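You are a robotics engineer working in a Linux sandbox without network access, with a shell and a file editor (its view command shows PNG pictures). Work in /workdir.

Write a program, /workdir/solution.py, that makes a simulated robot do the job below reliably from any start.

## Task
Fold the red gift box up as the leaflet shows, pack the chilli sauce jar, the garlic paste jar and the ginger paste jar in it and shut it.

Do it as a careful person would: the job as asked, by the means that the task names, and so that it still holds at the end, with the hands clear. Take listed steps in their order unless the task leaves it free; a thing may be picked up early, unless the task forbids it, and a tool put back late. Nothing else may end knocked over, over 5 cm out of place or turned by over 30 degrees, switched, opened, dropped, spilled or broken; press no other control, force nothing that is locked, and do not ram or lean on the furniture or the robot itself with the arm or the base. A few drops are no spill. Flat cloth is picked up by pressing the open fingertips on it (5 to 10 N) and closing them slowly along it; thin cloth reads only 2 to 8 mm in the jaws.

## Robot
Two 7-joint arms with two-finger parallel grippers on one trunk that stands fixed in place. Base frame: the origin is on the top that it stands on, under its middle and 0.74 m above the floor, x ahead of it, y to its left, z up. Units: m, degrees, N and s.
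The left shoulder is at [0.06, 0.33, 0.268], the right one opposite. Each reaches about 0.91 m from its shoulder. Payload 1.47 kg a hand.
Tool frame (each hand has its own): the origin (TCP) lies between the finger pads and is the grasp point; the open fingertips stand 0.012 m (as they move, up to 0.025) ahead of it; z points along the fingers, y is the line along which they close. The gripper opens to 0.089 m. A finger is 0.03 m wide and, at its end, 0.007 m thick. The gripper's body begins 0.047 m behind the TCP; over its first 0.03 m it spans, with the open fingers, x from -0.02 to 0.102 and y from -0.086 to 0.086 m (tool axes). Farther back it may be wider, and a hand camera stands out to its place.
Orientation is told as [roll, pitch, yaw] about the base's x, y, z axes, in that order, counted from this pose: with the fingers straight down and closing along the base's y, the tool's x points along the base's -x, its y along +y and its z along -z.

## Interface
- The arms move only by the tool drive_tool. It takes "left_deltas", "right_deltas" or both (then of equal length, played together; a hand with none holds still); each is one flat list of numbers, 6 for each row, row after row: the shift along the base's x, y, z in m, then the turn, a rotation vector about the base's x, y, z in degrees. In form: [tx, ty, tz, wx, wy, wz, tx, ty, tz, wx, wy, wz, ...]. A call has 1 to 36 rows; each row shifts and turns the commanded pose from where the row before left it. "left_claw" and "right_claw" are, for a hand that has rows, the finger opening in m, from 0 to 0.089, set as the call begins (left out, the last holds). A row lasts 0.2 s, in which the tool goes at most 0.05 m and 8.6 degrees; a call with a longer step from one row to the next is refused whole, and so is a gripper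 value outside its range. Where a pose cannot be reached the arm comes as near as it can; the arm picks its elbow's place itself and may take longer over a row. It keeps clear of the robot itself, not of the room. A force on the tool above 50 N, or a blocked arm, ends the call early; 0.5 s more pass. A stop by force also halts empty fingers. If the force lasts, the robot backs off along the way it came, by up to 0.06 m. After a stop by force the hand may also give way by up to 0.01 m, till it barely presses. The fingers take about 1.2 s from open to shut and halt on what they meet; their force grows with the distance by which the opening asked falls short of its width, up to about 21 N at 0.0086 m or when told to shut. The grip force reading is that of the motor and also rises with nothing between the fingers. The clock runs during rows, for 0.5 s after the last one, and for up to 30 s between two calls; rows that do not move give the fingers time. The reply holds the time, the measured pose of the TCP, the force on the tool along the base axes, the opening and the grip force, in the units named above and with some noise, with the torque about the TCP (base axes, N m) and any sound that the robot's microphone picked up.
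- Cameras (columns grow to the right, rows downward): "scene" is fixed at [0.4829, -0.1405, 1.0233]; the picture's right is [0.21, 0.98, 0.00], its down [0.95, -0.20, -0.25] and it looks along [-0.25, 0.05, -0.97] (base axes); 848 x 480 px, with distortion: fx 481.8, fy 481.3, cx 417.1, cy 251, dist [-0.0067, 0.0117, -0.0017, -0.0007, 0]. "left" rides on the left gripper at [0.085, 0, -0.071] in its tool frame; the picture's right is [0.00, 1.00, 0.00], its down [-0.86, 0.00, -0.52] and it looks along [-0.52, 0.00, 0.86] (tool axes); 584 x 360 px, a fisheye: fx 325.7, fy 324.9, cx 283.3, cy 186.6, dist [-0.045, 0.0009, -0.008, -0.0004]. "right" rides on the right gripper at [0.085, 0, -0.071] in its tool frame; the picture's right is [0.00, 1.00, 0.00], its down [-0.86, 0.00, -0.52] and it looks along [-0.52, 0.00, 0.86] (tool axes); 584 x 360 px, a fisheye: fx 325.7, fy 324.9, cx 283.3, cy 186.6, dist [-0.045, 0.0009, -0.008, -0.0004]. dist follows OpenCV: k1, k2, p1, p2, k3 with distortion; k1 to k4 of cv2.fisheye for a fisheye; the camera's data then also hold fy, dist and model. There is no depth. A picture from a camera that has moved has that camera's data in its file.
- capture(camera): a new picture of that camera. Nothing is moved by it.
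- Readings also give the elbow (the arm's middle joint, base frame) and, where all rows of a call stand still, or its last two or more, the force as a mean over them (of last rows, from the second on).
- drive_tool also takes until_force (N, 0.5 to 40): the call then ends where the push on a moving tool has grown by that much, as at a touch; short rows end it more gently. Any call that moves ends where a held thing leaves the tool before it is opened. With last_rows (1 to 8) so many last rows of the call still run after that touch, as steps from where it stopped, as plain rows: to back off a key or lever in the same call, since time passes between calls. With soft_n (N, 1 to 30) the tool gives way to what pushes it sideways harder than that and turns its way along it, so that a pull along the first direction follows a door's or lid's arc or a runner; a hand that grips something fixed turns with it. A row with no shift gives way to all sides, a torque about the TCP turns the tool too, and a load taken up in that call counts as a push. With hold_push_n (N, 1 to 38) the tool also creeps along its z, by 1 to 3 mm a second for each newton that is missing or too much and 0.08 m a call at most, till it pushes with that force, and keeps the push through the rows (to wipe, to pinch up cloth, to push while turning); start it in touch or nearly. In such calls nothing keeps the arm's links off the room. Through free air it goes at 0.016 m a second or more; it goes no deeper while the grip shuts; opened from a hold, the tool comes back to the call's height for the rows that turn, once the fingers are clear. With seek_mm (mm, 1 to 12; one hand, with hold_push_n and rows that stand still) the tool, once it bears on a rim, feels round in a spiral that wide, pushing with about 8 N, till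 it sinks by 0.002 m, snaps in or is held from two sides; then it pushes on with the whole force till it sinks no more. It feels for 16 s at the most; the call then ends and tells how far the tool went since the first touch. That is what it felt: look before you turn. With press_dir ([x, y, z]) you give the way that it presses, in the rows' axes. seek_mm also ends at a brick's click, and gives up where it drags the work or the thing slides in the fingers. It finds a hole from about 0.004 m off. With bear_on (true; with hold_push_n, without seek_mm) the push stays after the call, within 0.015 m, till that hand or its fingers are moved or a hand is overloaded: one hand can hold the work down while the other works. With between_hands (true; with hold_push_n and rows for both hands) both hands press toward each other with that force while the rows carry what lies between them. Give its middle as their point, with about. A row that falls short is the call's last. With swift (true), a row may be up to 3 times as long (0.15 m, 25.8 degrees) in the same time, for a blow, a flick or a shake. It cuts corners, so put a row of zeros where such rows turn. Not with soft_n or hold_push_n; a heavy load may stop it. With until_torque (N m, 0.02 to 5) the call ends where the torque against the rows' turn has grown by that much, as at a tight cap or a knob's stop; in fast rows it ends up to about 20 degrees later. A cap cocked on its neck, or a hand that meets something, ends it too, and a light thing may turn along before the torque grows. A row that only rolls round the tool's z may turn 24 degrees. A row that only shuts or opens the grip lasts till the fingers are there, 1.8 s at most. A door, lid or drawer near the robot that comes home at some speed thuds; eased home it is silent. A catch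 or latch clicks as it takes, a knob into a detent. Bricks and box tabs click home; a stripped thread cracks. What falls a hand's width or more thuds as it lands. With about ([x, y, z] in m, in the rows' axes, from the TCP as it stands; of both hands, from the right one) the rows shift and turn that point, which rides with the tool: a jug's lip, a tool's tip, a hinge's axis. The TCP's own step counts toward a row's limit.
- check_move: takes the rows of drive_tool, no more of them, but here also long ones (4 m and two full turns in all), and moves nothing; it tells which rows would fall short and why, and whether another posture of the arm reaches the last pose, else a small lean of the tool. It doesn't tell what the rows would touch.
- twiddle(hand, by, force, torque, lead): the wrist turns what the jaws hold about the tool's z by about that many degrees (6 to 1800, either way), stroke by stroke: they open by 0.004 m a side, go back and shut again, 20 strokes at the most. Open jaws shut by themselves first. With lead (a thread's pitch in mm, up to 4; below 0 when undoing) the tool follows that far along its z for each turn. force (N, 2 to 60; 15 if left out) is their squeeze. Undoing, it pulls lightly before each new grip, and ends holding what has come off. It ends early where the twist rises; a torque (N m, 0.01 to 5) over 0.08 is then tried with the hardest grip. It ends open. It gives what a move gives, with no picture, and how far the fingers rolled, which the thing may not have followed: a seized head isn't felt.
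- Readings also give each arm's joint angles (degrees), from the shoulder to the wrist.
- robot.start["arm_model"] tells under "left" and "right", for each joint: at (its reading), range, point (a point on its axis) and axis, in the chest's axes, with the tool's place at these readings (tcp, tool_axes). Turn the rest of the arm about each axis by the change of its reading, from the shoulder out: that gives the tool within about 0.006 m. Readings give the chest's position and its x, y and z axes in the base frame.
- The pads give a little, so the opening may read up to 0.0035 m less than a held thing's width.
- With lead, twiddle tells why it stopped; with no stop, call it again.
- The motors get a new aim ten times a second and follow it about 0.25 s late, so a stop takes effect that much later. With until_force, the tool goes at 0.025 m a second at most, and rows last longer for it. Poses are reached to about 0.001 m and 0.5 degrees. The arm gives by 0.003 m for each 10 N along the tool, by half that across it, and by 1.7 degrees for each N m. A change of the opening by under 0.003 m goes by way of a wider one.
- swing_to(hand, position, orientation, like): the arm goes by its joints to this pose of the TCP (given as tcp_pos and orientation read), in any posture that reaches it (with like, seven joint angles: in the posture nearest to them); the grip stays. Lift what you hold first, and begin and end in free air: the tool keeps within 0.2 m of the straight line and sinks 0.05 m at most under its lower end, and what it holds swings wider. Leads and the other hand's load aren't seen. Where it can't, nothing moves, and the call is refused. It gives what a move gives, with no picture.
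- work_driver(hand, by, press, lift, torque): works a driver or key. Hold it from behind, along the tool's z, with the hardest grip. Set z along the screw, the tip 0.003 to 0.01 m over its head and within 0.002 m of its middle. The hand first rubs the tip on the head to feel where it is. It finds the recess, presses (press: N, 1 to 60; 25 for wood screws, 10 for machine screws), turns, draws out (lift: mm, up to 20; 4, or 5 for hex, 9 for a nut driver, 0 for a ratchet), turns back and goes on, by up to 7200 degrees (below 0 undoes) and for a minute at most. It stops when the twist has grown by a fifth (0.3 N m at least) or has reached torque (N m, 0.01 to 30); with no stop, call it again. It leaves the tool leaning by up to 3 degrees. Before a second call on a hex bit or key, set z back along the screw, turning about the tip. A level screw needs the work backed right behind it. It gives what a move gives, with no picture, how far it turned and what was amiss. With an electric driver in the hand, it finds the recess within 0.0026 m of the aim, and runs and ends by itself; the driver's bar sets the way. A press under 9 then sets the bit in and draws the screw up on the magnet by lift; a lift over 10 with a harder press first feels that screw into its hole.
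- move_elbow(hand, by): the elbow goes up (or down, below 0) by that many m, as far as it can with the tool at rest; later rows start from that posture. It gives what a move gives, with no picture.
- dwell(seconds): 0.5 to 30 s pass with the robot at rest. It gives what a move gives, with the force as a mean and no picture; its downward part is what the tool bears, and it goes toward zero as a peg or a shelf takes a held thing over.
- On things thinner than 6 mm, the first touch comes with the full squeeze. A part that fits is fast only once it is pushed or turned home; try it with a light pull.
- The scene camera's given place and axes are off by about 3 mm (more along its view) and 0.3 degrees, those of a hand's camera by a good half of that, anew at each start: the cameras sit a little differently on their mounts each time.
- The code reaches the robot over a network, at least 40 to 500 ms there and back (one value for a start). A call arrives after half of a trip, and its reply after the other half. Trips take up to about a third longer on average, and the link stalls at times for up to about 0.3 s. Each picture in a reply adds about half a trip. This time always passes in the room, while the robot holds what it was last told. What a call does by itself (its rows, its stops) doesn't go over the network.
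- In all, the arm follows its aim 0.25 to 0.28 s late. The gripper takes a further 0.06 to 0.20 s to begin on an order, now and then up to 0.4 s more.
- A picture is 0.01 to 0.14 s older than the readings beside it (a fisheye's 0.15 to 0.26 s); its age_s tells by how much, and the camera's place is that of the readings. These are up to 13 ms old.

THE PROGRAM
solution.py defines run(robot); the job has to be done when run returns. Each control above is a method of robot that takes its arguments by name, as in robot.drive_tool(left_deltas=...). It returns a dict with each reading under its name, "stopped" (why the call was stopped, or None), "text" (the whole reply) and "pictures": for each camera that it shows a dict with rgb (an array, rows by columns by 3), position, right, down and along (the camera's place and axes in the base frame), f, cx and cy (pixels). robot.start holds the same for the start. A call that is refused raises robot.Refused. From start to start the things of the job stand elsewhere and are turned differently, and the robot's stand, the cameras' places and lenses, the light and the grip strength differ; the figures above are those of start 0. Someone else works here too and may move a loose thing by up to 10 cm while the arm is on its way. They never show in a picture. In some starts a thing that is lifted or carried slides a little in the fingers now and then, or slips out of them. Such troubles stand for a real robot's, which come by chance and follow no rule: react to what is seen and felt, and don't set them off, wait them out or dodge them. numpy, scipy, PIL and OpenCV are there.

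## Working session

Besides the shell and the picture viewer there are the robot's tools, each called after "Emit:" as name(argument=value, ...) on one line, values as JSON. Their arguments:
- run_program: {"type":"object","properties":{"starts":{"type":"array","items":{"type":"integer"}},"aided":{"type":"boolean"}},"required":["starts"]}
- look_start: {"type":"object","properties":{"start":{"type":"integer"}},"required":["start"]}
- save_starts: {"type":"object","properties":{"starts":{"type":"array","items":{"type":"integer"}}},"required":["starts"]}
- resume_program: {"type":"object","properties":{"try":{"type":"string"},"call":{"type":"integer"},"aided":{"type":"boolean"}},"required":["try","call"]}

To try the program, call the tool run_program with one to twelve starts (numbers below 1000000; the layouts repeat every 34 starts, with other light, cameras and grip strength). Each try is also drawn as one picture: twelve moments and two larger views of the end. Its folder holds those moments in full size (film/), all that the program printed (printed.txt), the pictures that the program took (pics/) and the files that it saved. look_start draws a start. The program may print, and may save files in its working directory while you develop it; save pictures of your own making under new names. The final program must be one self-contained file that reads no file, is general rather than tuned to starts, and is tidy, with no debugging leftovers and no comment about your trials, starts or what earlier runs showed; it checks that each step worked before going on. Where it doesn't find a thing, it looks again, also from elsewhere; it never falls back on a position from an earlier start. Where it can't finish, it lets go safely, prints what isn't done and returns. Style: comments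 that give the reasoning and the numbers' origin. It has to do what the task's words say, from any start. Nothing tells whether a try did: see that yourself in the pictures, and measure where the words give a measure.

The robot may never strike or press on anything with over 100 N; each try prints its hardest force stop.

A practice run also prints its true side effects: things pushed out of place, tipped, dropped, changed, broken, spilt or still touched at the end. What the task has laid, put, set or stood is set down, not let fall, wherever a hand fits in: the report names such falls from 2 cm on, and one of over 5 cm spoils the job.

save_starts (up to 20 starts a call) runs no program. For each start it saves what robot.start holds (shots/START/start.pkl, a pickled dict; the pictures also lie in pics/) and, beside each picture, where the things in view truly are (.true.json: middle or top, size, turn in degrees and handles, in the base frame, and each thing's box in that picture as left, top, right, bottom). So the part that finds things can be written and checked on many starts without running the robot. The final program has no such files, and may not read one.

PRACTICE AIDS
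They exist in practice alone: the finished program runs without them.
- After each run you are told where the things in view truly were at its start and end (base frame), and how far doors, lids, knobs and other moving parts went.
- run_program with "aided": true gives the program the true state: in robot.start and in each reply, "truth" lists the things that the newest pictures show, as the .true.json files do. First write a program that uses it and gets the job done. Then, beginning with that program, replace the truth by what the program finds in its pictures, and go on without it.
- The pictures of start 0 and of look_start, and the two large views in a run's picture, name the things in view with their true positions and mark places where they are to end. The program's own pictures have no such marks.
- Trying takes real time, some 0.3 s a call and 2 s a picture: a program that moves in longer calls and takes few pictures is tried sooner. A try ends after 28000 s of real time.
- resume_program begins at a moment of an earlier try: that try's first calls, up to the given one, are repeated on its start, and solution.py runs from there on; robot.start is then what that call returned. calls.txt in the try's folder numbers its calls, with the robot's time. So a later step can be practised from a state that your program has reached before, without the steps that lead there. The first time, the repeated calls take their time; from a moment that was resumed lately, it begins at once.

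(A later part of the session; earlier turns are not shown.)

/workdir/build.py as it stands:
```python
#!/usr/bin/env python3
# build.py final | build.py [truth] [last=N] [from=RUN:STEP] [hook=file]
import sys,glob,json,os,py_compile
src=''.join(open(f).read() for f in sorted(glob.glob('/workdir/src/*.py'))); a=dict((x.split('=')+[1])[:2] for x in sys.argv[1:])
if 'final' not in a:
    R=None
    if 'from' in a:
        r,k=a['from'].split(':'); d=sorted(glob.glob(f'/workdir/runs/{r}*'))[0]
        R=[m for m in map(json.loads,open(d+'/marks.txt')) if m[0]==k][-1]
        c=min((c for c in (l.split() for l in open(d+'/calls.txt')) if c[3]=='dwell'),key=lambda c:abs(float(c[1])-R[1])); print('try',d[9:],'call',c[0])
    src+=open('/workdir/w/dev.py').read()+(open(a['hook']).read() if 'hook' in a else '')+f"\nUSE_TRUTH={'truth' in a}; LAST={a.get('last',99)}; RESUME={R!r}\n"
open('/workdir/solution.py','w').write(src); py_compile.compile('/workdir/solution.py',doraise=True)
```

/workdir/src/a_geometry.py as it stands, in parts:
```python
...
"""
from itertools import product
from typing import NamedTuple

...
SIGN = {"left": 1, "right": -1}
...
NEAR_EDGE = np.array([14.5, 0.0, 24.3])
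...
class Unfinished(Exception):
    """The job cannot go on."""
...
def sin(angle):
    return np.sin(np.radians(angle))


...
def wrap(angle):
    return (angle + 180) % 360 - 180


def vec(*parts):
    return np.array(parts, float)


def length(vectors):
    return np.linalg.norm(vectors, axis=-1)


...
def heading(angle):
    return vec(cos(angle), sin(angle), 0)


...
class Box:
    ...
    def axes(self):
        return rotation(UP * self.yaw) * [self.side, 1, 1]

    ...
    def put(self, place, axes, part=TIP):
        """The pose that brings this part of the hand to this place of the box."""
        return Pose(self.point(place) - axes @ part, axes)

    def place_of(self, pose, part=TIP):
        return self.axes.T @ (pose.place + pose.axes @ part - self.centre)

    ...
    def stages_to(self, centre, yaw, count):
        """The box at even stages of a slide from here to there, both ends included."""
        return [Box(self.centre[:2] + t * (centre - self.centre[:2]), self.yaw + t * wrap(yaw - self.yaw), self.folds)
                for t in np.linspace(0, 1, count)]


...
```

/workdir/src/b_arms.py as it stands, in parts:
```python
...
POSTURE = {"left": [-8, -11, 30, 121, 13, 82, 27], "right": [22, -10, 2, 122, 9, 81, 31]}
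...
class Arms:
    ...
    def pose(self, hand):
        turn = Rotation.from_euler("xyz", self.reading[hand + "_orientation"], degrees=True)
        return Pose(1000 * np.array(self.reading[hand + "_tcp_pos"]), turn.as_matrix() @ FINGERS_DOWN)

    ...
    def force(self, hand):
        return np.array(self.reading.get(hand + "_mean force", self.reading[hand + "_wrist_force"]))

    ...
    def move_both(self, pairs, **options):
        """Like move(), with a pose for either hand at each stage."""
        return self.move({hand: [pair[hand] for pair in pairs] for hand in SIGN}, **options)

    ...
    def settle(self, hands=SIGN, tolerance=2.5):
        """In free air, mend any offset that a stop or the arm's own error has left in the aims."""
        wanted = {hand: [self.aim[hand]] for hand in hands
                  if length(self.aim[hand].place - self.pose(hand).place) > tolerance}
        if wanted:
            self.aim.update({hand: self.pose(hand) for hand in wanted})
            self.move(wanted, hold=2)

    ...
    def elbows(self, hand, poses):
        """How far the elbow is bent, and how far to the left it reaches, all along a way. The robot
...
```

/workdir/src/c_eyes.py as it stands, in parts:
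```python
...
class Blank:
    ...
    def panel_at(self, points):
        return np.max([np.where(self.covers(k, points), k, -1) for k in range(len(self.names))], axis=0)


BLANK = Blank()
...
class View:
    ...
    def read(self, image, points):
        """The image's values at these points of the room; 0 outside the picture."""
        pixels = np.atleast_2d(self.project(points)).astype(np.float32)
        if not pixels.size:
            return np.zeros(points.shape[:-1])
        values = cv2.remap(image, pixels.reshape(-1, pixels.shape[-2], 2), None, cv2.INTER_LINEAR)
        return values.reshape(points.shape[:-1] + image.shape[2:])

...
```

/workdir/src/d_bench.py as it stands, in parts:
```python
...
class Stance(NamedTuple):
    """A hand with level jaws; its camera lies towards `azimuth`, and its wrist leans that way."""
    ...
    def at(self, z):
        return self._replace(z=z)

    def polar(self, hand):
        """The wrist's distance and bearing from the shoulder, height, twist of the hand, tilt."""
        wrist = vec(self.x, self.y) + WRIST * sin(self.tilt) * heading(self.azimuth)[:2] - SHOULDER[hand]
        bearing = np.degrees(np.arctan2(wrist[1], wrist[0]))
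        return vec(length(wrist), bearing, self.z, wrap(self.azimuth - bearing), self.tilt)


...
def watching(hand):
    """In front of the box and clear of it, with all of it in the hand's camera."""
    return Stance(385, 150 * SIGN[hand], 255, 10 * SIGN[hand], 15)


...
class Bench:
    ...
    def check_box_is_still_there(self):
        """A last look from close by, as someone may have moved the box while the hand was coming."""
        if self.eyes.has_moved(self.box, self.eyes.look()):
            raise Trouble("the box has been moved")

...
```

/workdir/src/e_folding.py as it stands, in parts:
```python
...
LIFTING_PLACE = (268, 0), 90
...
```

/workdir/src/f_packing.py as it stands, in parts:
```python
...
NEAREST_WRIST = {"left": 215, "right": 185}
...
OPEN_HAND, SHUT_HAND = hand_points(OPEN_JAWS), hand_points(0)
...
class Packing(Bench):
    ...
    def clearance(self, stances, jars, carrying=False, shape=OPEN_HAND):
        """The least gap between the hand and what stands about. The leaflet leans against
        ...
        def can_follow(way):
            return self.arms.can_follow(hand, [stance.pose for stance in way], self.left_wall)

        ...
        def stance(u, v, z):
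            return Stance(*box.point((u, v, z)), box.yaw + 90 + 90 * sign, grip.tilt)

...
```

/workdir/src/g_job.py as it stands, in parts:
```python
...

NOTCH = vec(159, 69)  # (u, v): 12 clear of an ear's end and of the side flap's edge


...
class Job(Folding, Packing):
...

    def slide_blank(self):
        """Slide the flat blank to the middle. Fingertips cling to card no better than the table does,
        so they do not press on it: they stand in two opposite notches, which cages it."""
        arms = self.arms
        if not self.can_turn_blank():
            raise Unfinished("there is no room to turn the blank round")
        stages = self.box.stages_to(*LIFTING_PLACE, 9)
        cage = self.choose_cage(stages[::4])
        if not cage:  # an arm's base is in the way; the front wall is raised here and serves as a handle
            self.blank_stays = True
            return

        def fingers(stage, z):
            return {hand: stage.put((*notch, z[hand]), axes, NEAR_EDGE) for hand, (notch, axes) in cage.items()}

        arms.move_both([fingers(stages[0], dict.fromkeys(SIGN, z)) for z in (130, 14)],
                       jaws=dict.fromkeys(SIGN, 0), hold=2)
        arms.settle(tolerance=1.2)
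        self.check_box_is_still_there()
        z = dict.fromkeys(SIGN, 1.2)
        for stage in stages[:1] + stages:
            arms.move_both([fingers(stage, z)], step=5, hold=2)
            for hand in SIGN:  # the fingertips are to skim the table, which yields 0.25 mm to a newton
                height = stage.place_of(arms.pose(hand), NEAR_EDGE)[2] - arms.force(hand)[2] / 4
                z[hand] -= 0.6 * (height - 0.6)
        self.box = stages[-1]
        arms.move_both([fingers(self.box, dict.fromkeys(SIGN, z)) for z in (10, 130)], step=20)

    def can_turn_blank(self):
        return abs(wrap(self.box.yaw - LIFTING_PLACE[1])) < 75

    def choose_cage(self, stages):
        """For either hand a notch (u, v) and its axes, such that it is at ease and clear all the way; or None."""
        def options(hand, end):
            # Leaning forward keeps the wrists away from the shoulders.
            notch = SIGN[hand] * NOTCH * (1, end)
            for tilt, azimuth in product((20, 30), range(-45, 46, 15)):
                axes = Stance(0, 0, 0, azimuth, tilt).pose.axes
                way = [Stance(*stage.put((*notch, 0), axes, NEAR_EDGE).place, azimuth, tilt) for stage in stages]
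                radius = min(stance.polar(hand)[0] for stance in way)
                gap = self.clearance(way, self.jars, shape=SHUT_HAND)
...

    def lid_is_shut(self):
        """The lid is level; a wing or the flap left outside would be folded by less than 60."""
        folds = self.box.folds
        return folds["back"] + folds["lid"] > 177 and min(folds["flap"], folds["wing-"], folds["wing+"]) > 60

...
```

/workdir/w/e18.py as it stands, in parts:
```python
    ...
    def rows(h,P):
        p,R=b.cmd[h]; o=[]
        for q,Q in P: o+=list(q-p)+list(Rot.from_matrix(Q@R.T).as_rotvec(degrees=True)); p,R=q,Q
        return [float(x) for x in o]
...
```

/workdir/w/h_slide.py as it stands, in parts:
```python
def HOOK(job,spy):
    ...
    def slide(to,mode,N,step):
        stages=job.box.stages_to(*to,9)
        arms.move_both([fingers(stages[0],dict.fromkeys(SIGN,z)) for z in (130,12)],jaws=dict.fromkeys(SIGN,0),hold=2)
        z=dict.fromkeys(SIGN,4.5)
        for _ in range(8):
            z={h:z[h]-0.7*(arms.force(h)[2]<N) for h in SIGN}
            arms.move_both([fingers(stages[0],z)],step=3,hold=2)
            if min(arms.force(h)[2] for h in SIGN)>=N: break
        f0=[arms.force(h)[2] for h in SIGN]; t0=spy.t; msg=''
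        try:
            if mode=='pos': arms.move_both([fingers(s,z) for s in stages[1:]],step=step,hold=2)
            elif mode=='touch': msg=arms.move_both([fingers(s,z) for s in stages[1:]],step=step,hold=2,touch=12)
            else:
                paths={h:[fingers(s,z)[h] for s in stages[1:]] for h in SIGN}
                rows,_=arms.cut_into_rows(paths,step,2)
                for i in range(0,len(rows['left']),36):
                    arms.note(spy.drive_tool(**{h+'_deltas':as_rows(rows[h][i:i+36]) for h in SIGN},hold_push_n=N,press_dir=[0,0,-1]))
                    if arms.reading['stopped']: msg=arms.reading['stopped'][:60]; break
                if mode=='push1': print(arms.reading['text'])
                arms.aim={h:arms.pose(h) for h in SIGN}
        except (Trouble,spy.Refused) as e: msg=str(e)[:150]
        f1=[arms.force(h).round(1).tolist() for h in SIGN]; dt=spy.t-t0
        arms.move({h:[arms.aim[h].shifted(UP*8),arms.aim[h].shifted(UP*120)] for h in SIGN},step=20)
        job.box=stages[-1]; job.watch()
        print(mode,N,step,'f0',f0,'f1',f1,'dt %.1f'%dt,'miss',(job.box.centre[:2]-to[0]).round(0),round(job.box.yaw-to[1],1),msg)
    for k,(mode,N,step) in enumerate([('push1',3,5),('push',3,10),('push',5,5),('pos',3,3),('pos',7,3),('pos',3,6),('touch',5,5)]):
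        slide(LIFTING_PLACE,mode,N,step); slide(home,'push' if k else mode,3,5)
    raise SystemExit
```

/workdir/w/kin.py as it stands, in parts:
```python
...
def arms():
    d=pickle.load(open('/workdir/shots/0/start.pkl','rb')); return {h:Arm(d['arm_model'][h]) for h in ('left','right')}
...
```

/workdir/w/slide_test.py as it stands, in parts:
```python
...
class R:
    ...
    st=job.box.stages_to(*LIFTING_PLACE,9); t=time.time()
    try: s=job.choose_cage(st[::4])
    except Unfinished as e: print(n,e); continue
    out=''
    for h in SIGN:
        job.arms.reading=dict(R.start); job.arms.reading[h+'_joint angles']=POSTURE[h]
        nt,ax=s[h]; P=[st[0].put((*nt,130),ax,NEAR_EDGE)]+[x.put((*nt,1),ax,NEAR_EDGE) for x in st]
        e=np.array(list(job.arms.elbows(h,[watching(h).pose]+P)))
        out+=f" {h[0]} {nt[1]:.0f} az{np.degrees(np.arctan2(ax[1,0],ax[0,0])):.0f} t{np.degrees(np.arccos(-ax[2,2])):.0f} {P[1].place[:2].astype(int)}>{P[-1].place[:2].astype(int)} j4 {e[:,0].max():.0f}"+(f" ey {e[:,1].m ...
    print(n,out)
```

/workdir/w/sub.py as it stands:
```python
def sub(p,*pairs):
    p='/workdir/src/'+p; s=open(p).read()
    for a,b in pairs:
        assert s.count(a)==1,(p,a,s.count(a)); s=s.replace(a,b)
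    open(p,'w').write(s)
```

```bash
cd /workdir; python3 - <<'E'
s=open('/workdir/w/h_slide.py').read()
s='''SLIDING = Stance(0, 0, 30, 0, 20)
def sliding_spots(self, stages):
        spots = BLANK.faces[np.min([BLANK.panel_at(BLANK.faces + 18 * heading(angle)[:2])
                                    for angle in range(0, 360, 45)], axis=0) >= 0]
        places = np.array([stage.centre[:2] + spots @ stage.axes[:2, :2].T for stage in stages])
        costs = {}
        for hand in SIGN:
            costs[hand] = (length(places - (240, 140 * SIGN[hand])) ** 2).sum(axis=0)
            for k in range(len(spots)):
                stances = [SLIDING._replace(x=x, y=y) for x, y in places[:, k]]
                if (places[-1, k, 0] > 285 or min(stance.polar(hand)[0] for stance in stances) < 235
                        or self.clearance(stances, self.jars) < 8):
                    costs[hand][k] = np.inf
        apart = (places[:, :, None, 1] - places[:, None, :, 1]).min(axis=0) > 210
        total = np.where(apart, costs["left"][:, None] + costs["right"], np.inf)
        if np.isinf(total.min()):
            raise Unfinished("the blank is out of reach")
        return dict(zip(SIGN, spots[list(np.unravel_index(total.argmin(), total.shape))]))
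Job.sliding_spots=sliding_spots
'''+s
s=s.replace("""    for k,(mode,N,step) in enumerate([('push1',3,5),('push',3,10),('push',5,5),('pos',3,3),('pos',7,3),('pos',3,6),('touch',5,5)]):
        slide(LIFTING_PLACE,mode,N,step); slide(home,'push' if k else mode,3,5)""","""    for k,(mode,N,step) in enumerate([('push',10,2),('push',15,2),('push',20,2),('push',15,4),('push',15,1),('push',10,6)]):
        slide(LIFTING_PLACE,mode,N,step); slide(home,'push',15,2)""").replace("z[h]-0.7*(arms.force(h)[2]<N)","z[h]-1.2*(arms.force(h)[2]<4)").replace("for h in SIGN)>=N: break","for h in SIGN)>=4: break").replace("f0=[arms.force(h)[2] for h in SIGN]","f0=[float(arms.force(h)[2]) for h in SIGN]").replace("        stages=job.box.stages_to(*to,9)\n","        stages=job.box.stages_to(*to,9); print('way',(to[0]-job.box.centre[:2]).round(),round(to[1]-job.box.yaw),end=' ')\n").replace("                for i in range(0,len(rows['left']),36):","                rows={h:[np.zeros(6)]*5+r for h,r in rows.items()}\n                for i in range(0,len(rows['left']),36):")
open('/workdir/w/h_slide.py','w').write(s)
E
./build.py from=065_start83:1 hook=w/h_slide.py
```

```text
try runs/065_start83 call 38
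```

Emit:
resume_program(try="runs/065_start83", call=38, aided=true)

```text
start 83: the program ran to its end; ended at 416 s after 154 calls; force stops 4, the hardest at 50 N; side effects: none; picture: runs/068_start83/film.png
truly, at the start (base frame, m): red gift box middle [0.185, 0.155, 0.002], turned 113.0 degrees; chilli sauce jar middle [0.303, 0.363, 0.02], turned -172.0 degrees; red gift box inside top [0.182, 0.153, 0.003], turned 113.0 degrees; garlic paste jar middle [0.16, 0.538, 0.02], turned -65.0 degrees; ginger paste jar middle [0.104, -0.154, 0.02], turned 35.0 degrees; red gift box left front ear middle [0.313, 0.078, 0.002], turned to -0.0 degrees (shut 90.0, open 0.0); red gift box left inner wall middle [0.264, -0.031, 0.002], turned to 0.0 degrees (shut 90.0, open 0.0); red gift box left wall top middle [0.25, 0.001, 0.002], turned to 0.0 degrees (shut 90.0, open 0.0); red gift box left outer wall middle [0.236, 0.034, 0.002], turned to -0.0 degrees (shut 90.0, open 0.0); red gift box right front ear middle [0.219, 0.299, 0.002], turned to -0.0 degrees (shut 90.0, open 0.0); red gift box front wall middle [0.267, 0.189, 0.002], turned to 0.0 degrees (shut 90.0, open 0.0); red gift box left back ear middle [0.151, 0.01, 0.002], turned to 0.0 degrees (shut 90.0, open 0.0)
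truly, at the end (base frame, m): red gift box middle [0.203, 0.136, 0.002], turned 109.0 degrees; chilli sauce jar middle [0.303, 0.363, 0.02], turned -172.0 degrees; red gift box inside top [0.2, 0.134, 0.003], turned 109.0 degrees; garlic paste jar middle [0.16, 0.538, 0.02], turned -65.0 degrees; ginger paste jar middle [0.269, -0.345, 0.02], turned -40.0 degrees; red gift box front wall middle [0.287, 0.165, 0.002], turned to 0.2 degrees (shut 90.0, open 0.0); red gift box left front ear middle [0.325, 0.051, 0.002], turned to 0.0 degrees (shut 90.0, open 0.0); red gift box left inner wall middle [0.269, -0.055, 0.002], turned to 0.1 degrees (shut 90.0, open 0.0); red gift box left wall top middle [0.258, -0.022, 0.002], turned to -0.1 degrees (shut 90.0, open 0.0); red gift box right front ear middle [0.247, 0.278, 0.002], turned to 0.0 degrees (shut 90.0, open 0.0); red gift box left outer wall middle [0.246, 0.012, 0.002], turned to 0.0 degrees (shut 90.0, open 0.0); red gift box right outer wall middle [0.161, 0.259, 0.002], turned to -0.0 degrees (shut 90.0, open 0.0); red gift box left back ear middle [0.16, -0.007, 0.002], turned to 0.3 degrees (shut 90.0, open 0.0); red gift box back wall middle [0.119, 0.106, 0.002], turned to 0.0 degrees (shut 90.0, open 0.0); red gift box right wall top middle [0.149, 0.293, 0.002], turned to 0.0 degrees (shut 90.0, open 0.0); red gift box right inner wall middle [0.137, 0.327, 0.002], turned to -0.0 degrees (shut 90.0, open 0.0)
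truly, parts that move: red gift box left front ear turns from 90 (shut) to 0 (open) degrees: -0 at the start, -0 to -0 on the way, 0 at the end; red gift box left inner wall turns from 90 (shut) to 0 (open) degrees: 0 at the start, -0.2 to 0.5 on the way, 0.1 at the end; red gift box left wall top turns from 90 (shut) to 0 (open) degrees: 0 at the start, -0.4 to 0.1 on the way, -0.1 at the end; red gift box left outer wall turns from 90 (shut) to 0 (open) degrees: -0 at the start, -0 to 0.2 on the way, 0 at the end; red gift box right front ear turns from 90 (shut) to 0 (open) degrees: -0 at the start, -0 to -0 on the way, 0 at the end; red gift box front wall turns from 90 (shut) to 0 (open) degrees: 0 at the start, 0 to 0.2 on the way, 0.2 at the end; red gift box left back ear turns from 90 (shut) to 0 (open) degrees: 0 at the start, 0 to 0.3 on the way, 0.3 at the end; red gift box right outer wall turns from 90 (shut) to 0 (open) degrees: -0 at the start, -0 to 0.3 on the way, -0 at the end
{'left': array([ 42., -10.]), 'right': array([-210.,   30.])}
way [  83. -155.] -23 push 10 2 f0 [8.6, 6.36] f1 [[-1.0, 3.6, 8.3], [-1.3, 5.6, 11.4]] dt 22.5 miss [-38.  65.] 15.5 
way [-45.  90.] 7 push 15 2 f0 [6.67, 7.4] f1 [[2.1, -4.0, 15.1], [1.1, -7.8, 16.4]] dt 13.9 miss [ 22. -31.] -3.8 
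way [  60. -124.] -19   STOP 170.0 stopped in row 9 (right hand): the force on the tool passed its limit at 50 N (the reading
push 15 2 f0 [4.27, 6.49] f1 [[-0.5, 0.3, 3.6], [0.3, -1.6, 2.1]] dt 18.1 miss [-27.  42.] 11.1 stopped in row 9 (right hand): the force on the tool passed 
way [-56. 113.] 12 push 15 2 f0 [6.28, 6.4] f1 [[3.1, -4.2, 14.8], [0.9, -7.1, 15.1]] dt 17.7 miss [ 28. -38.] -6.2 
way [  54. -117.] -17   STOP 219.9 stopped in row 17 (left hand): the force on the tool passed its limit at 50 N (the reading
push 20 2 f0 [6.98, 5.94] f1 [[0.3, 0.3, 2.8], [-0.6, -0.2, 2.5]] dt 4.0 miss [-50. 108.] 16.4 stopped in row 17 (left hand): the force on the tool passed 
way [-33.  47.] 6 push 15 2 f0 [5.95, 6.69] f1 [[2.9, -3.8, 15.3], [1.7, -6.7, 14.2]] dt 9.0 miss [ 16. -20.] -3.3 
way [  66. -135.] -20   STOP 260.7 stopped in row 19 (left hand): the force on the tool passed its limit at 50 N (the reading
push 15 4 f0 [7.68, 6.4] f1 [[-0.3, -1.5, 1.2], [-0.1, 0.6, 1.3]] dt 4.3 miss [-55. 109.] 17.5 stopped in row 19 (left hand): the force on the tool passed 
way [-28.  45.] 5 push 15 2 f0 [9.75, 6.04] f1 [[3.0, -4.2, 15.6], [1.1, -7.0, 14.7]] dt 9.1 miss [ 14. -17.] -2.8 
way [  69. -137.] -20 push 15 1 f0 [7.03, 10.45] f1 [[-2.8, 5.5, 15.3], [-0.1, 7.8, 14.8]] dt 37.9 miss [-26.  49.] 13.0 
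way [-56. 106.] 10 push 15 2 f0 [6.39, 6.19] f1 [[1.8, -4.6, 15.4], [1.1, -7.7, 14.8]] dt 15.4 miss [ 28. -36.] -5.0 
way [  55. -119.] -18   STOP 387.4 stopped in row 11 (left hand): the force on the tool passed its limit at 50 N (the reading
push 10 6 f0 [6.38, 6.49] f1 [[-0.4, -1.1, 0.2], [-0.8, -0.4, 2.0]] dt 2.8 miss [-48. 104.] 16.5 stopped in row 11 (left hand): the force on the tool passed 
way [-34.  50.] 6 push 15 2 f0 [6.85, 5.5] f1 [[3.0, -4.6, 14.9], [0.6, -7.4, 16.0]] dt 9.1 miss [ 18. -19.] -3.8
```

```bash
cd /workdir; cat > /tmp/ed.py <<'E'
import sys; sys.path.insert(0,'/workdir/w')
s=open('/workdir/src/g_job.py').read()
a=s.index('    def slide_blank(self):'); b=s.index('    def lid_is_shut(self):')
s=s[:a]+'''    def slide_blank(self):
        """Slide the flat blank to the middle. Fingertips cling to card no better than the table does,
        so they do not press on it: they stand in two opposite notches, which cages it."""
        arms = self.arms
        if not self.can_turn_blank():
            raise Unfinished("there is no room to turn the blank round")
        stages = self.box.stages_to(*LIFTING_PLACE, 9)
        cage = self.choose_cage(stages[::4])
        if not cage:  # an arm's base is in the way; the front wall is raised here and serves as a handle
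            self.blank_stays = True
            return

        def fingers(stage, z):
            return {hand: in_notch(stage, hand, *cage[hand], z[hand]).pose for hand in SIGN}

        arms.move_both([fingers(stages[0], dict.fromkeys(SIGN, z)) for z in (130, 14)],
                       jaws=dict.fromkeys(SIGN, 0), hold=2)
        arms.settle(tolerance=1.2)
        self.check_box_is_still_there()
        z = dict.fromkeys(SIGN, 1.0)
        for stage in stages[:1] * 2 + stages[1:]:
            arms.move_both([fingers(stage, z)], step=5, hold=2)
            for hand in SIGN:  # the fingertips are to skim the table; the arm gives 0.25 mm to a newton
                height = stage.place_of(arms.pose(hand), NEAR_EDGE)[2] - arms.force(hand)[2] / 4
                z[hand] -= 0.6 * (height - 0.4)
        self.box = stages[-1]
        arms.move_both([fingers(self.box, dict.fromkeys(SIGN, z)) for z in (10, 130)], step=20)

    def can_turn_blank(self):
        return abs(wrap(self.box.yaw - LIFTING_PLACE[1])) < 75

    def choose_cage(self, stages):
        """For either hand the arguments of in_notch(), such that it is at ease and clear all the way; or None."""
        def options(hand, end):
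            # Leaning forward keeps a wrist away from its shoulder. But in a front notch it turns
            # a slope to the side flap's edge, which the card can get under.
            for tilt, inward in [(0, 0), (20, 0), (30, 0)] + [(20, 45), (30, 45)] * (end > 0):
                way = [in_notch(stage, hand, end, tilt, inward) for stage in stages]
                radius = min(stance.polar(hand)[0] for stance in way)
                gap = self.clearance(way, self.jars, shape=SHUT_HAND)
                if radius > NEAREST_WRIST[hand] + 10 and gap > 5:
                    effort = tilt / 20 + inward / 45 + max(0, 250 - radius) / 15 + max(0, 30 - gap) / 8
                    yield effort + 4 * (end < 0 < tilt), (end, tilt, inward)

        cages = []
        for end in (-1, 1):
            best = {hand: min(options(hand, end * SIGN[hand]), default=None) for hand in SIGN}
            # A finger behind the side flap that has to swing forward has the longer lever.
            leverage = end * wrap(stages[0].yaw - stages[-1].yaw) / 5
            if all(best.values()):
                cages.append((best["left"][0] + best["right"][0] - leverage, {hand: best[hand][1] for hand in SIGN}))
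        return min(cages, key=lambda cage: cage[0])[1] if cages else None

'''+s[b:]
s=s.replace('''NOTCH = vec(159, 69)  # (u, v): 12 clear of an ear's end and of the side flap's edge
''','''def in_notch(box, hand, end, tilt, inward, z=0.0):
    """Shut fingers in the corner between the side flap and the back (end = 1) or front (-1) ear.
    The camera points to the box's front, less `inward`; what is lower than the card stays 4 clear of it."""
    stance = Stance(0, 0, 0, box.yaw - 90 - SIGN[hand] * inward, tilt)
    axes, away = stance.pose.axes, vec(SIGN[hand], end)
    sole = np.array([(-x, y, 0) for x in (0, min(29, 3 / sin(tilt + 0.1))) for y in (-6.5, 6.5)]) @ axes.T @ box.axes
    place = away * (vec(147.3, 57.5) + 4 - (sole[:, :2] * away).min(axis=0))
    return Stance(*box.put((*place, z), axes, NEAR_EDGE).place, stance.azimuth, tilt)
''').replace("from itertools import product\n","")
open('/workdir/src/g_job.py','w').write(s)
from sub import sub
sub('a_geometry.py',("from itertools import product\n",""))
s=open('/workdir/w/slide_test.py').read()
a=s.index("    try: s="); s=s[:a]+'''    s=job.choose_cage(st[::4])
    if not s: print(n,'none'); continue
    out=f"{b['centre'][0]*1000:.0f},{b['centre'][1]*1000:.0f},{b['yaw']:.0f}"
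    for h in SIGN:
        job.arms.reading=dict(R.start); job.arms.reading[h+'_joint angles']=POSTURE[h]
        P=[in_notch(st[0],h,*s[h],130).pose]+[in_notch(x,h,*s[h]).pose for x in st]
        e=np.array(list(job.arms.elbows(h,[watching(h).pose]+P)))
        out+=f" {h[0]} {s[h]} {P[1].place[:2].astype(int)} j4 {e[:,0].max():.0f}"+(f" ey {e[:,1].max():.0f}" if h=='left' else '')
    print(n,out)
'''
open('/workdir/w/slide_test.py','w').write(s)
E
python3 /tmp/ed.py; python3 w/slide_test.py
```

```text
0 251,-59,88 l (-1, 0, 0) [332  96] j4 157 ey 446 r (1, 30, 0) [ 183 -214] j4 168
2 247,-183,73 l (1, 20, 0) [229 -12] j4 165 ey 445 r (-1, 0, 0) [ 273 -356] j4 180
3 228,-85,73 l (-1, 0, 0) [346  43] j4 157 ey 445 r (1, 30, 45) [ 118 -214] j4 173
4 264,-21,99 l (1, 20, 0) [173 124] j4 166 ey 460 r (-1, 0, 0) [ 363 -164] j4 157
5 212,105,91 l (-1, 0, 0) [285 264] j4 176 ey 446 r (1, 20, 0) [147 -53] j4 165
6 284,-133,108 l (1, 20, 0) [171  -3] j4 164 ey 445 r (-1, 0, 0) [ 405 -259] j4 157
7 271,104,108 l (1, 30, 45) [159 232] j4 169 ey 466 r (-1, 0, 0) [392 -22] j4 157
8 210,102,105 l (-1, 20, 0) [231 271] j4 171 ey 453 r (1, 20, 0) [186 -67] j4 165
9 174,-34,51 l (-1, 0, 0) [332  40] j4 157 ey 445 r (1, 30, 45) [  24 -113] j4 171
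10 259,-89,118 l (1, 20, 0) [125  18] j4 164 ey 451 r (-1, 0, 0) [ 400 -192] j4 157
11 241,-53,81 l (-1, 0, 0) [340  90] j4 157 ey 446 r (1, 30, 0) [ 155 -199] j4 173
12 219,-43,60 l (-1, 0, 0) [363  55] j4 157 ey 445 r (1, 30, 45) [  83 -145] j4 169
13 186,-88,99 l (1, 30, 0) [100  58] j4 160 ey 457 r (-1, 0, 0) [ 285 -231] j4 175
14 233,119,97 l (1, 30, 45) [148 265] j4 175 ey 482 r (-1, 0, 0) [327 -28] j4 157
15 none
16 242,-114,70 l (-1, 0, 0) [367   8] j4 157 ey 445 r (1, 30, 45) [ 126 -238] j4 176
17 271,-60,130 l (1, 20, 0) [118  17] j4 165 ey 461 r (-1, 0, 0) [ 430 -132] j4 157
18 242,118,95 l (1, 30, 0) [166 269] j4 174 ey 446 r (-1, 0, 0) [331 -32] j4 157
19 191,81,96 l (1, 30, 45) [108 229] j4 174 ey 502 r (-1, 0, 0) [283 -67] j4 157
20 163,-21,115 l (-1, 30, 0) [156 150] j4 171 ey 465 r (1, 20, 0) [ 169 -192] j4 172
21 246,187,110 l (-1, 20, 0) [252 357] j4 167 ey 456 r (1, 20, 0) [237  15] j4 165
22 283,22,78 l (-1, 0, 0) [390 160] j4 157 ey 455 r (1, 20, 0) [ 184 -118] j4 165
23 none
24 239,-197,125 l (1, 20, 0) [  93 -106] j4 166 ey 557 r (-1, 0, 0) [ 391 -282] j4 158
25 260,-34,93 l (1, 20, 0) [185 120] j4 165 ey 455 r (-1, 0, 0) [ 344 -187] j4 161
26 184,90,82 l (-1, 0, 0) [281 235] j4 175 ey 456 r (1, 30, 0) [100 -57] j4 160
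27 227,-56,119 l (1, 30, 0) [96 52] j4 166 ey 474 r (-1, 0, 0) [ 369 -157] j4 157
28 257,-137,82 l (-1, 0, 0) [354   8] j4 157 ey 446 r (1, 30, 0) [ 173 -284] j4 174
29 272,-147,118 l (1, 20, 0) [138 -39] j4 166 ey 544 r (-1, 0, 0) [ 413 -250] j4 157
30 228,-103,102 l (1, 20, 0) [129  37] j4 164 ey 450 r (-1, 0, 0) [ 335 -241] j4 166
31 216,115,84 l (-1, 0, 0) [308 263] j4 172 ey 446 r (1, 20, 0) [133 -34] j4 165
32 186,-85,75 l (-1, 0, 0) [300  47] j4 157 ey 446 r (1, 30, 45) [  81 -218] j4 178
33 259,8,102 l (1, 20, 0) [160 148] j4 171 ey 470 r (-1, 0, 0) [ 366 -130] j4 157
```

```bash
cd /workdir; cat > /tmp/ed.py <<'E'
import sys; sys.path.insert(0,'/workdir/w')
from sub import sub
sub('g_job.py',
("""            for tilt, inward in [(0, 0), (20, 0), (30, 0)] + [(20, 45), (30, 45)] * (end > 0):
""","""            for tilt, inward in ((0, 0), (20, 0), (30, 0), (20, 45), (30, 45)):
"""),
("""                if radius > NEAREST_WRIST[hand] + 10 and gap > 5:
""","""                poses = [stance.pose for stance in [way[0].at(160)] + way]
                if radius > NEAREST_WRIST[hand] + 10 and gap > 5 and self.arms.can_follow(hand, poses, self.left_wall):
"""))
s=open('/workdir/w/slide_test.py').read()
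s=s.replace("    s=job.choose_cage","    job.arms.reading=dict(R.start)\n    for h in SIGN: job.arms.reading[h+'_joint angles']=POSTURE[h]; job.arms.aim[h]=watching(h).pose\n    s=job.choose_cage")
open('/workdir/w/slide_test.py','w').write(s)
E
python3 /tmp/ed.py; python3 w/slide_test.py | grep -E "^(15|23|24|29|19|9|20|21|8) "; ./build.py last=1
```

```text
8 210,102,105 l (-1, 20, 0) [231 271] j4 171 ey 453 r (1, 20, 0) [186 -67] j4 165
9 174,-34,51 l (-1, 0, 0) [332  40] j4 157 ey 445 r (1, 30, 45) [  24 -113] j4 171
15 185,155,113 l (-1, 30, 45) [187 325] j4 172 ey 451 r (1, 20, 0) [185 -16] j4 165
19 191,81,96 l (1, 30, 45) [108 229] j4 174 ey 502 r (-1, 0, 0) [283 -67] j4 157
20 163,-21,115 l (-1, 30, 0) [156 150] j4 171 ey 465 r (1, 20, 0) [ 169 -192] j4 172
21 246,187,110 l (-1, 20, 0) [252 357] j4 167 ey 456 r (1, 20, 0) [237  15] j4 165
23 none
24 239,-197,125 l (1, 30, 0) [  97 -103] j4 158 ey 472 r (-1, 0, 0) [ 391 -282] j4 158
29 272,-147,118 l (1, 30, 0) [143 -36] j4 157 ey 445 r (-1, 0, 0) [ 413 -250] j4 157
```

```bash
cd /workdir; ./build.py
```

```text
(no output)
```

Emit:
run_program(starts=[92,54,83,43,53,36,66,48,97,91], aided=true)

```text
start 92: the program ran to its end; ended at 1181 s after 562 calls; force stops 0; side effects: none; picture: runs/069_start92/film.png
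truly, at the start (base frame, m): red gift box middle [0.239, -0.197, 0.002], turned 125.0 degrees; chilli sauce jar middle [0.2, 0.135, 0.02], turned -78.0 degrees; red gift box inside top [0.236, -0.199, 0.003], turned 125.0 degrees; garlic paste jar middle [0.072, 0.169, 0.02], turned -150.0 degrees; ginger paste jar middle [0.273, -0.514, 0.02], turned -167.0 degrees; red gift box front wall middle [0.312, -0.146, 0.002], turned to 0.0 degrees (shut 90.0, open 0.0); red gift box right front ear middle [0.243, -0.048, 0.002], turned to -0.0 degrees (shut 90.0, open 0.0); red gift box left front ear middle [0.379, -0.245, 0.002], turned to -0.0 degrees (shut 90.0, open 0.0); red gift box left inner wall middle [0.354, -0.363, 0.002], turned to 0.0 degrees (shut 90.0, open 0.0); red gift box left wall top middle [0.334, -0.334, 0.002], turned to 0.0 degrees (shut 90.0, open 0.0); red gift box left back ear middle [0.235, -0.345, 0.002], turned to 0.0 degrees (shut 90.0, open 0.0); red gift box right outer wall middle [0.164, -0.089, 0.002], turned to -0.0 degrees (shut 90.0, open 0.0); red gift box left outer wall middle [0.314, -0.304, 0.002], turned to -0.0 degrees (shut 90.0, open 0.0); red gift box right wall top middle [0.144, -0.059, 0.002], turned to 0.0 degrees (shut 90.0, open 0.0); red gift box left lid wing middle [0.157, -0.388, 0.002], turned to 0.0 degrees (shut 90.0, open 0.0); red gift box right inner wall middle [0.124, -0.03, 0.002], turned to 0.0 degrees (shut 90.0, open 0.0)
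truly, at the end (base frame, m): red gift box right wall top middle [0.248, 0.097, 0.067], turned to 85.0 degrees (shut 90.0, open 0.0); red gift box left wall top middle [0.242, -0.094, 0.067], turned to 87.6 degrees (shut 90.0, open 0.0); red gift box right front ear middle [0.283, 0.095, 0.035], turned to 89.7 degrees (shut 90.0, open 0.0); red gift box left front ear middle [0.276, -0.095, 0.035], turned to 89.6 degrees (shut 90.0, open 0.0); red gift box right lid wing middle [0.247, 0.089, 0.041], turned to 88.0 degrees (shut 90.0, open 0.0); red gift box right outer wall middle [0.248, 0.1, 0.034], turned to 89.6 degrees (shut 90.0, open 0.0); red gift box right inner wall middle [0.248, 0.093, 0.035], turned to 95.3 degrees (shut 90.0, open 0.0); red gift box left lid wing middle [0.241, -0.086, 0.041], turned to 88.0 degrees (shut 90.0, open 0.0); red gift box left outer wall middle [0.242, -0.097, 0.034], turned to 89.6 degrees (shut 90.0, open 0.0); red gift box left inner wall middle [0.242, -0.09, 0.035], turned to 92.8 degrees (shut 90.0, open 0.0); red gift box lid middle [0.245, 0.002, 0.065], turned to 90.5 degrees (shut 90.0, open 0.0); red gift box front wall middle [0.304, 0.0, 0.034], turned to 84.4 degrees (shut 90.0, open 0.0); red gift box tuck flap middle [0.299, 0.0, 0.034], turned to 88.9 degrees (shut 90.0, open 0.0); red gift box back wall middle [0.189, 0.003, 0.034], turned to 91.2 degrees (shut 90.0, open 0.0)
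truly, parts that move: red gift box front wall turns from 90 (shut) to 0 (open) degrees: 0 at the start, -5.6 to 145.6 on the way, 84.4 at the end; red gift box right front ear turns from 90 (shut) to 0 (open) degrees: -0 at the start, -24.8 to 170.7 on the way, 89.7 at the end; red gift box left front ear turns from 90 (shut) to 0 (open) degrees: -0 at the start, -24.8 to 171.3 on the way, 89.6 at the end; red gift box left inner wall turns from 90 (shut) to 0 (open) degrees: 0 at the start, 0 to 109.7 on the way, 92.8 at the end; red gift box left wall top turns from 90 (shut) to 0 (open) degrees: 0 at the start, -0.1 to 91.5 on the way, 87.6 at the end; red gift box left back ear turns from 90 (shut) to 0 (open) degrees: 0 at the start, -27.8 to 168 on the way, 89.5 at the end; red gift box right outer wall turns from 90 (shut) to 0 (open) degrees: -0 at the start, -0.2 to 90.4 on the way, 89.6 at the end; red gift box left outer wall turns from 90 (shut) to 0 (open) degrees: -0 at the start, -0 to 90.4 on the way, 89.6 at the end
ended 12 calls 562 cpu 33

start 54: the program ran to its end; ended at 912 s after 577 calls; force stops 0; side effects: none; picture: runs/069_start54/film.png
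truly, at the start (base frame, m): red gift box middle [0.163, -0.021, 0.002], turned 115.0 degrees; chilli sauce jar middle [0.228, 0.235, 0.02], turned -167.0 degrees; red gift box inside top [0.16, -0.023, 0.003], turned 115.0 degrees; garlic paste jar middle [0.036, 0.223, 0.02], turned 124.0 degrees; ginger paste jar middle [0.226, -0.364, 0.02], turned 40.0 degrees; red gift box left front ear middle [0.294, -0.092, 0.002], turned to -0.0 degrees (shut 90.0, open 0.0); red gift box left inner wall middle [0.249, -0.204, 0.002], turned to 0.0 degrees (shut 90.0, open 0.0); red gift box left wall top middle [0.234, -0.172, 0.002], turned to 0.0 degrees (shut 90.0, open 0.0); red gift box left outer wall middle [0.219, -0.14, 0.002], turned to -0.0 degrees (shut 90.0, open 0.0); red gift box right front ear middle [0.192, 0.125, 0.002], turned to -0.0 degrees (shut 90.0, open 0.0); red gift box front wall middle [0.244, 0.017, 0.002], turned to 0.0 degrees (shut 90.0, open 0.0); red gift box left back ear middle [0.135, -0.167, 0.002], turned to 0.0 degrees (shut 90.0, open 0.0); red gift box right outer wall middle [0.108, 0.097, 0.002], turned to -0.0 degrees (shut 90.0, open 0.0); red gift box right wall top middle [0.092, 0.13, 0.002], turned to 0.0 degrees (shut 90.0, open 0.0); red gift box right inner wall middle [0.077, 0.162, 0.002], turned to 0.0 degrees (shut 90.0, open 0.0)
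truly, at the end (base frame, m): red gift box middle [0.248, 0.002, 0.002], turned 89.0 degrees; red gift box right wall top middle [0.25, 0.097, 0.067], turned to 83.5 degrees (shut 90.0, open 0.0); red gift box left wall top middle [0.246, -0.093, 0.067], turned to 84.7 degrees (shut 90.0, open 0.0); red gift box right front ear middle [0.284, 0.096, 0.035], turned to 89.5 degrees (shut 90.0, open 0.0); red gift box left front ear middle [0.28, -0.094, 0.035], turned to 89.5 degrees (shut 90.0, open 0.0); red gift box right lid wing middle [0.249, 0.09, 0.04], turned to 88.0 degrees (shut 90.0, open 0.0); red gift box left lid wing middle [0.245, -0.086, 0.04], turned to 88.0 degrees (shut 90.0, open 0.0); red gift box right outer wall middle [0.25, 0.101, 0.034], turned to 89.7 degrees (shut 90.0, open 0.0); red gift box right inner wall middle [0.25, 0.094, 0.035], turned to 96.9 degrees (shut 90.0, open 0.0); red gift box left outer wall middle [0.246, -0.096, 0.034], turned to 89.6 degrees (shut 90.0, open 0.0); red gift box left inner wall middle [0.246, -0.09, 0.035], turned to 95.6 degrees (shut 90.0, open 0.0); red gift box front wall middle [0.307, 0.001, 0.034], turned to 85.2 degrees (shut 90.0, open 0.0); red gift box lid middle [0.248, 0.002, 0.064], turned to 91.2 degrees (shut 90.0, open 0.0); red gift box tuck flap middle [0.302, 0.001, 0.033], turned to 88.3 degrees (shut 90.0, open 0.0); red gift box back wall middle [0.192, 0.003, 0.034], turned to 91.2 degrees (shut 90.0, open 0.0)
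truly, parts that move: red gift box left front ear turns from 90 (shut) to 0 (open) degrees: -0 at the start, -14 to 169.6 on the way, 89.5 at the end; red gift box left inner wall turns from 90 (shut) to 0 (open) degrees: 0 at the start, 0 to 109.8 on the way, 95.6 at the end; red gift box left wall top turns from 90 (shut) to 0 (open) degrees: 0 at the start, 0 to 91 on the way, 84.7 at the end; red gift box left outer wall turns from 90 (shut) to 0 (open) degrees: -0 at the start, -0 to 90.4 on the way, 89.6 at the end; red gift box right front ear turns from 90 (shut) to 0 (open) degrees: -0 at the start, -14 to 171.6 on the way, 89.5 at the end; red gift box front wall turns from 90 (shut) to 0 (open) degrees: 0 at the start, -4.8 to 141.7 on the way, 85.2 at the end; red gift box left back ear turns from 90 (shut) to 0 (open) degrees: 0 at the start, -27.8 to 167.7 on the way, 89.5 at the end; red gift box right outer wall turns from 90 (shut) to 0 (open) degrees: -0 at the start, -0.1 to 90.4 on the way, 89.7 at the end
clear the table: the jar is no longer where it was
pack the jars: the jar is no longer where it was
ended 12 calls 577 cpu 33

start 83: the program ran to its end; ended at 902 s after 534 calls; force stops 1, the hardest at 50 N; side effects: none; picture: runs/069_start83/film.png
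truly, at the start (base frame, m): red gift box middle [0.185, 0.155, 0.002], turned 113.0 degrees; chilli sauce jar middle [0.303, 0.363, 0.02], turned -172.0 degrees; red gift box inside top [0.182, 0.153, 0.003], turned 113.0 degrees; garlic paste jar middle [0.16, 0.538, 0.02], turned -65.0 degrees; ginger paste jar middle [0.104, -0.154, 0.02], turned 35.0 degrees; red gift box left front ear middle [0.313, 0.078, 0.002], turned to -0.0 degrees (shut 90.0, open 0.0); red gift box left inner wall middle [0.264, -0.031, 0.002], turned to 0.0 degrees (shut 90.0, open 0.0); red gift box left wall top middle [0.25, 0.001, 0.002], turned to 0.0 degrees (shut 90.0, open 0.0); red gift box left outer wall middle [0.236, 0.034, 0.002], turned to -0.0 degrees (shut 90.0, open 0.0); red gift box right front ear middle [0.219, 0.299, 0.002], turned to -0.0 degrees (shut 90.0, open 0.0); red gift box front wall middle [0.267, 0.189, 0.002], turned to 0.0 degrees (shut 90.0, open 0.0); red gift box left back ear middle [0.151, 0.01, 0.002], turned to 0.0 degrees (shut 90.0, open 0.0)
truly, at the end (base frame, m): red gift box right wall top middle [0.244, 0.094, 0.067], turned to 85.2 degrees (shut 90.0, open 0.0); red gift box left wall top middle [0.241, -0.096, 0.067], turned to 85.1 degrees (shut 90.0, open 0.0); red gift box left front ear middle [0.276, -0.096, 0.035], turned to 89.5 degrees (shut 90.0, open 0.0); red gift box right front ear middle [0.279, 0.094, 0.035], turned to 89.6 degrees (shut 90.0, open 0.0); red gift box right lid wing middle [0.243, 0.087, 0.04], turned to 88.0 degrees (shut 90.0, open 0.0); red gift box left lid wing middle [0.24, -0.089, 0.04], turned to 88.0 degrees (shut 90.0, open 0.0); red gift box right outer wall middle [0.244, 0.098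, 0.034], turned to 89.6 degrees (shut 90.0, open 0.0); red gift box left outer wall middle [0.241, -0.099, 0.034], turned to 89.6 degrees (shut 90.0, open 0.0); red gift box right inner wall middle [0.244, 0.091, 0.035], turned to 95.1 degrees (shut 90.0, open 0.0); red gift box left inner wall middle [0.241, -0.093, 0.035], turned to 95.2 degrees (shut 90.0, open 0.0); red gift box front wall middle [0.302, -0.002, 0.034], turned to 83.9 degrees (shut 90.0, open 0.0); red gift box lid middle [0.242, -0.001, 0.064], turned to 91.0 degrees (shut 90.0, open 0.0); red gift box tuck flap middle [0.297, -0.002, 0.033], turned to 88.5 degrees (shut 90.0, open 0.0)
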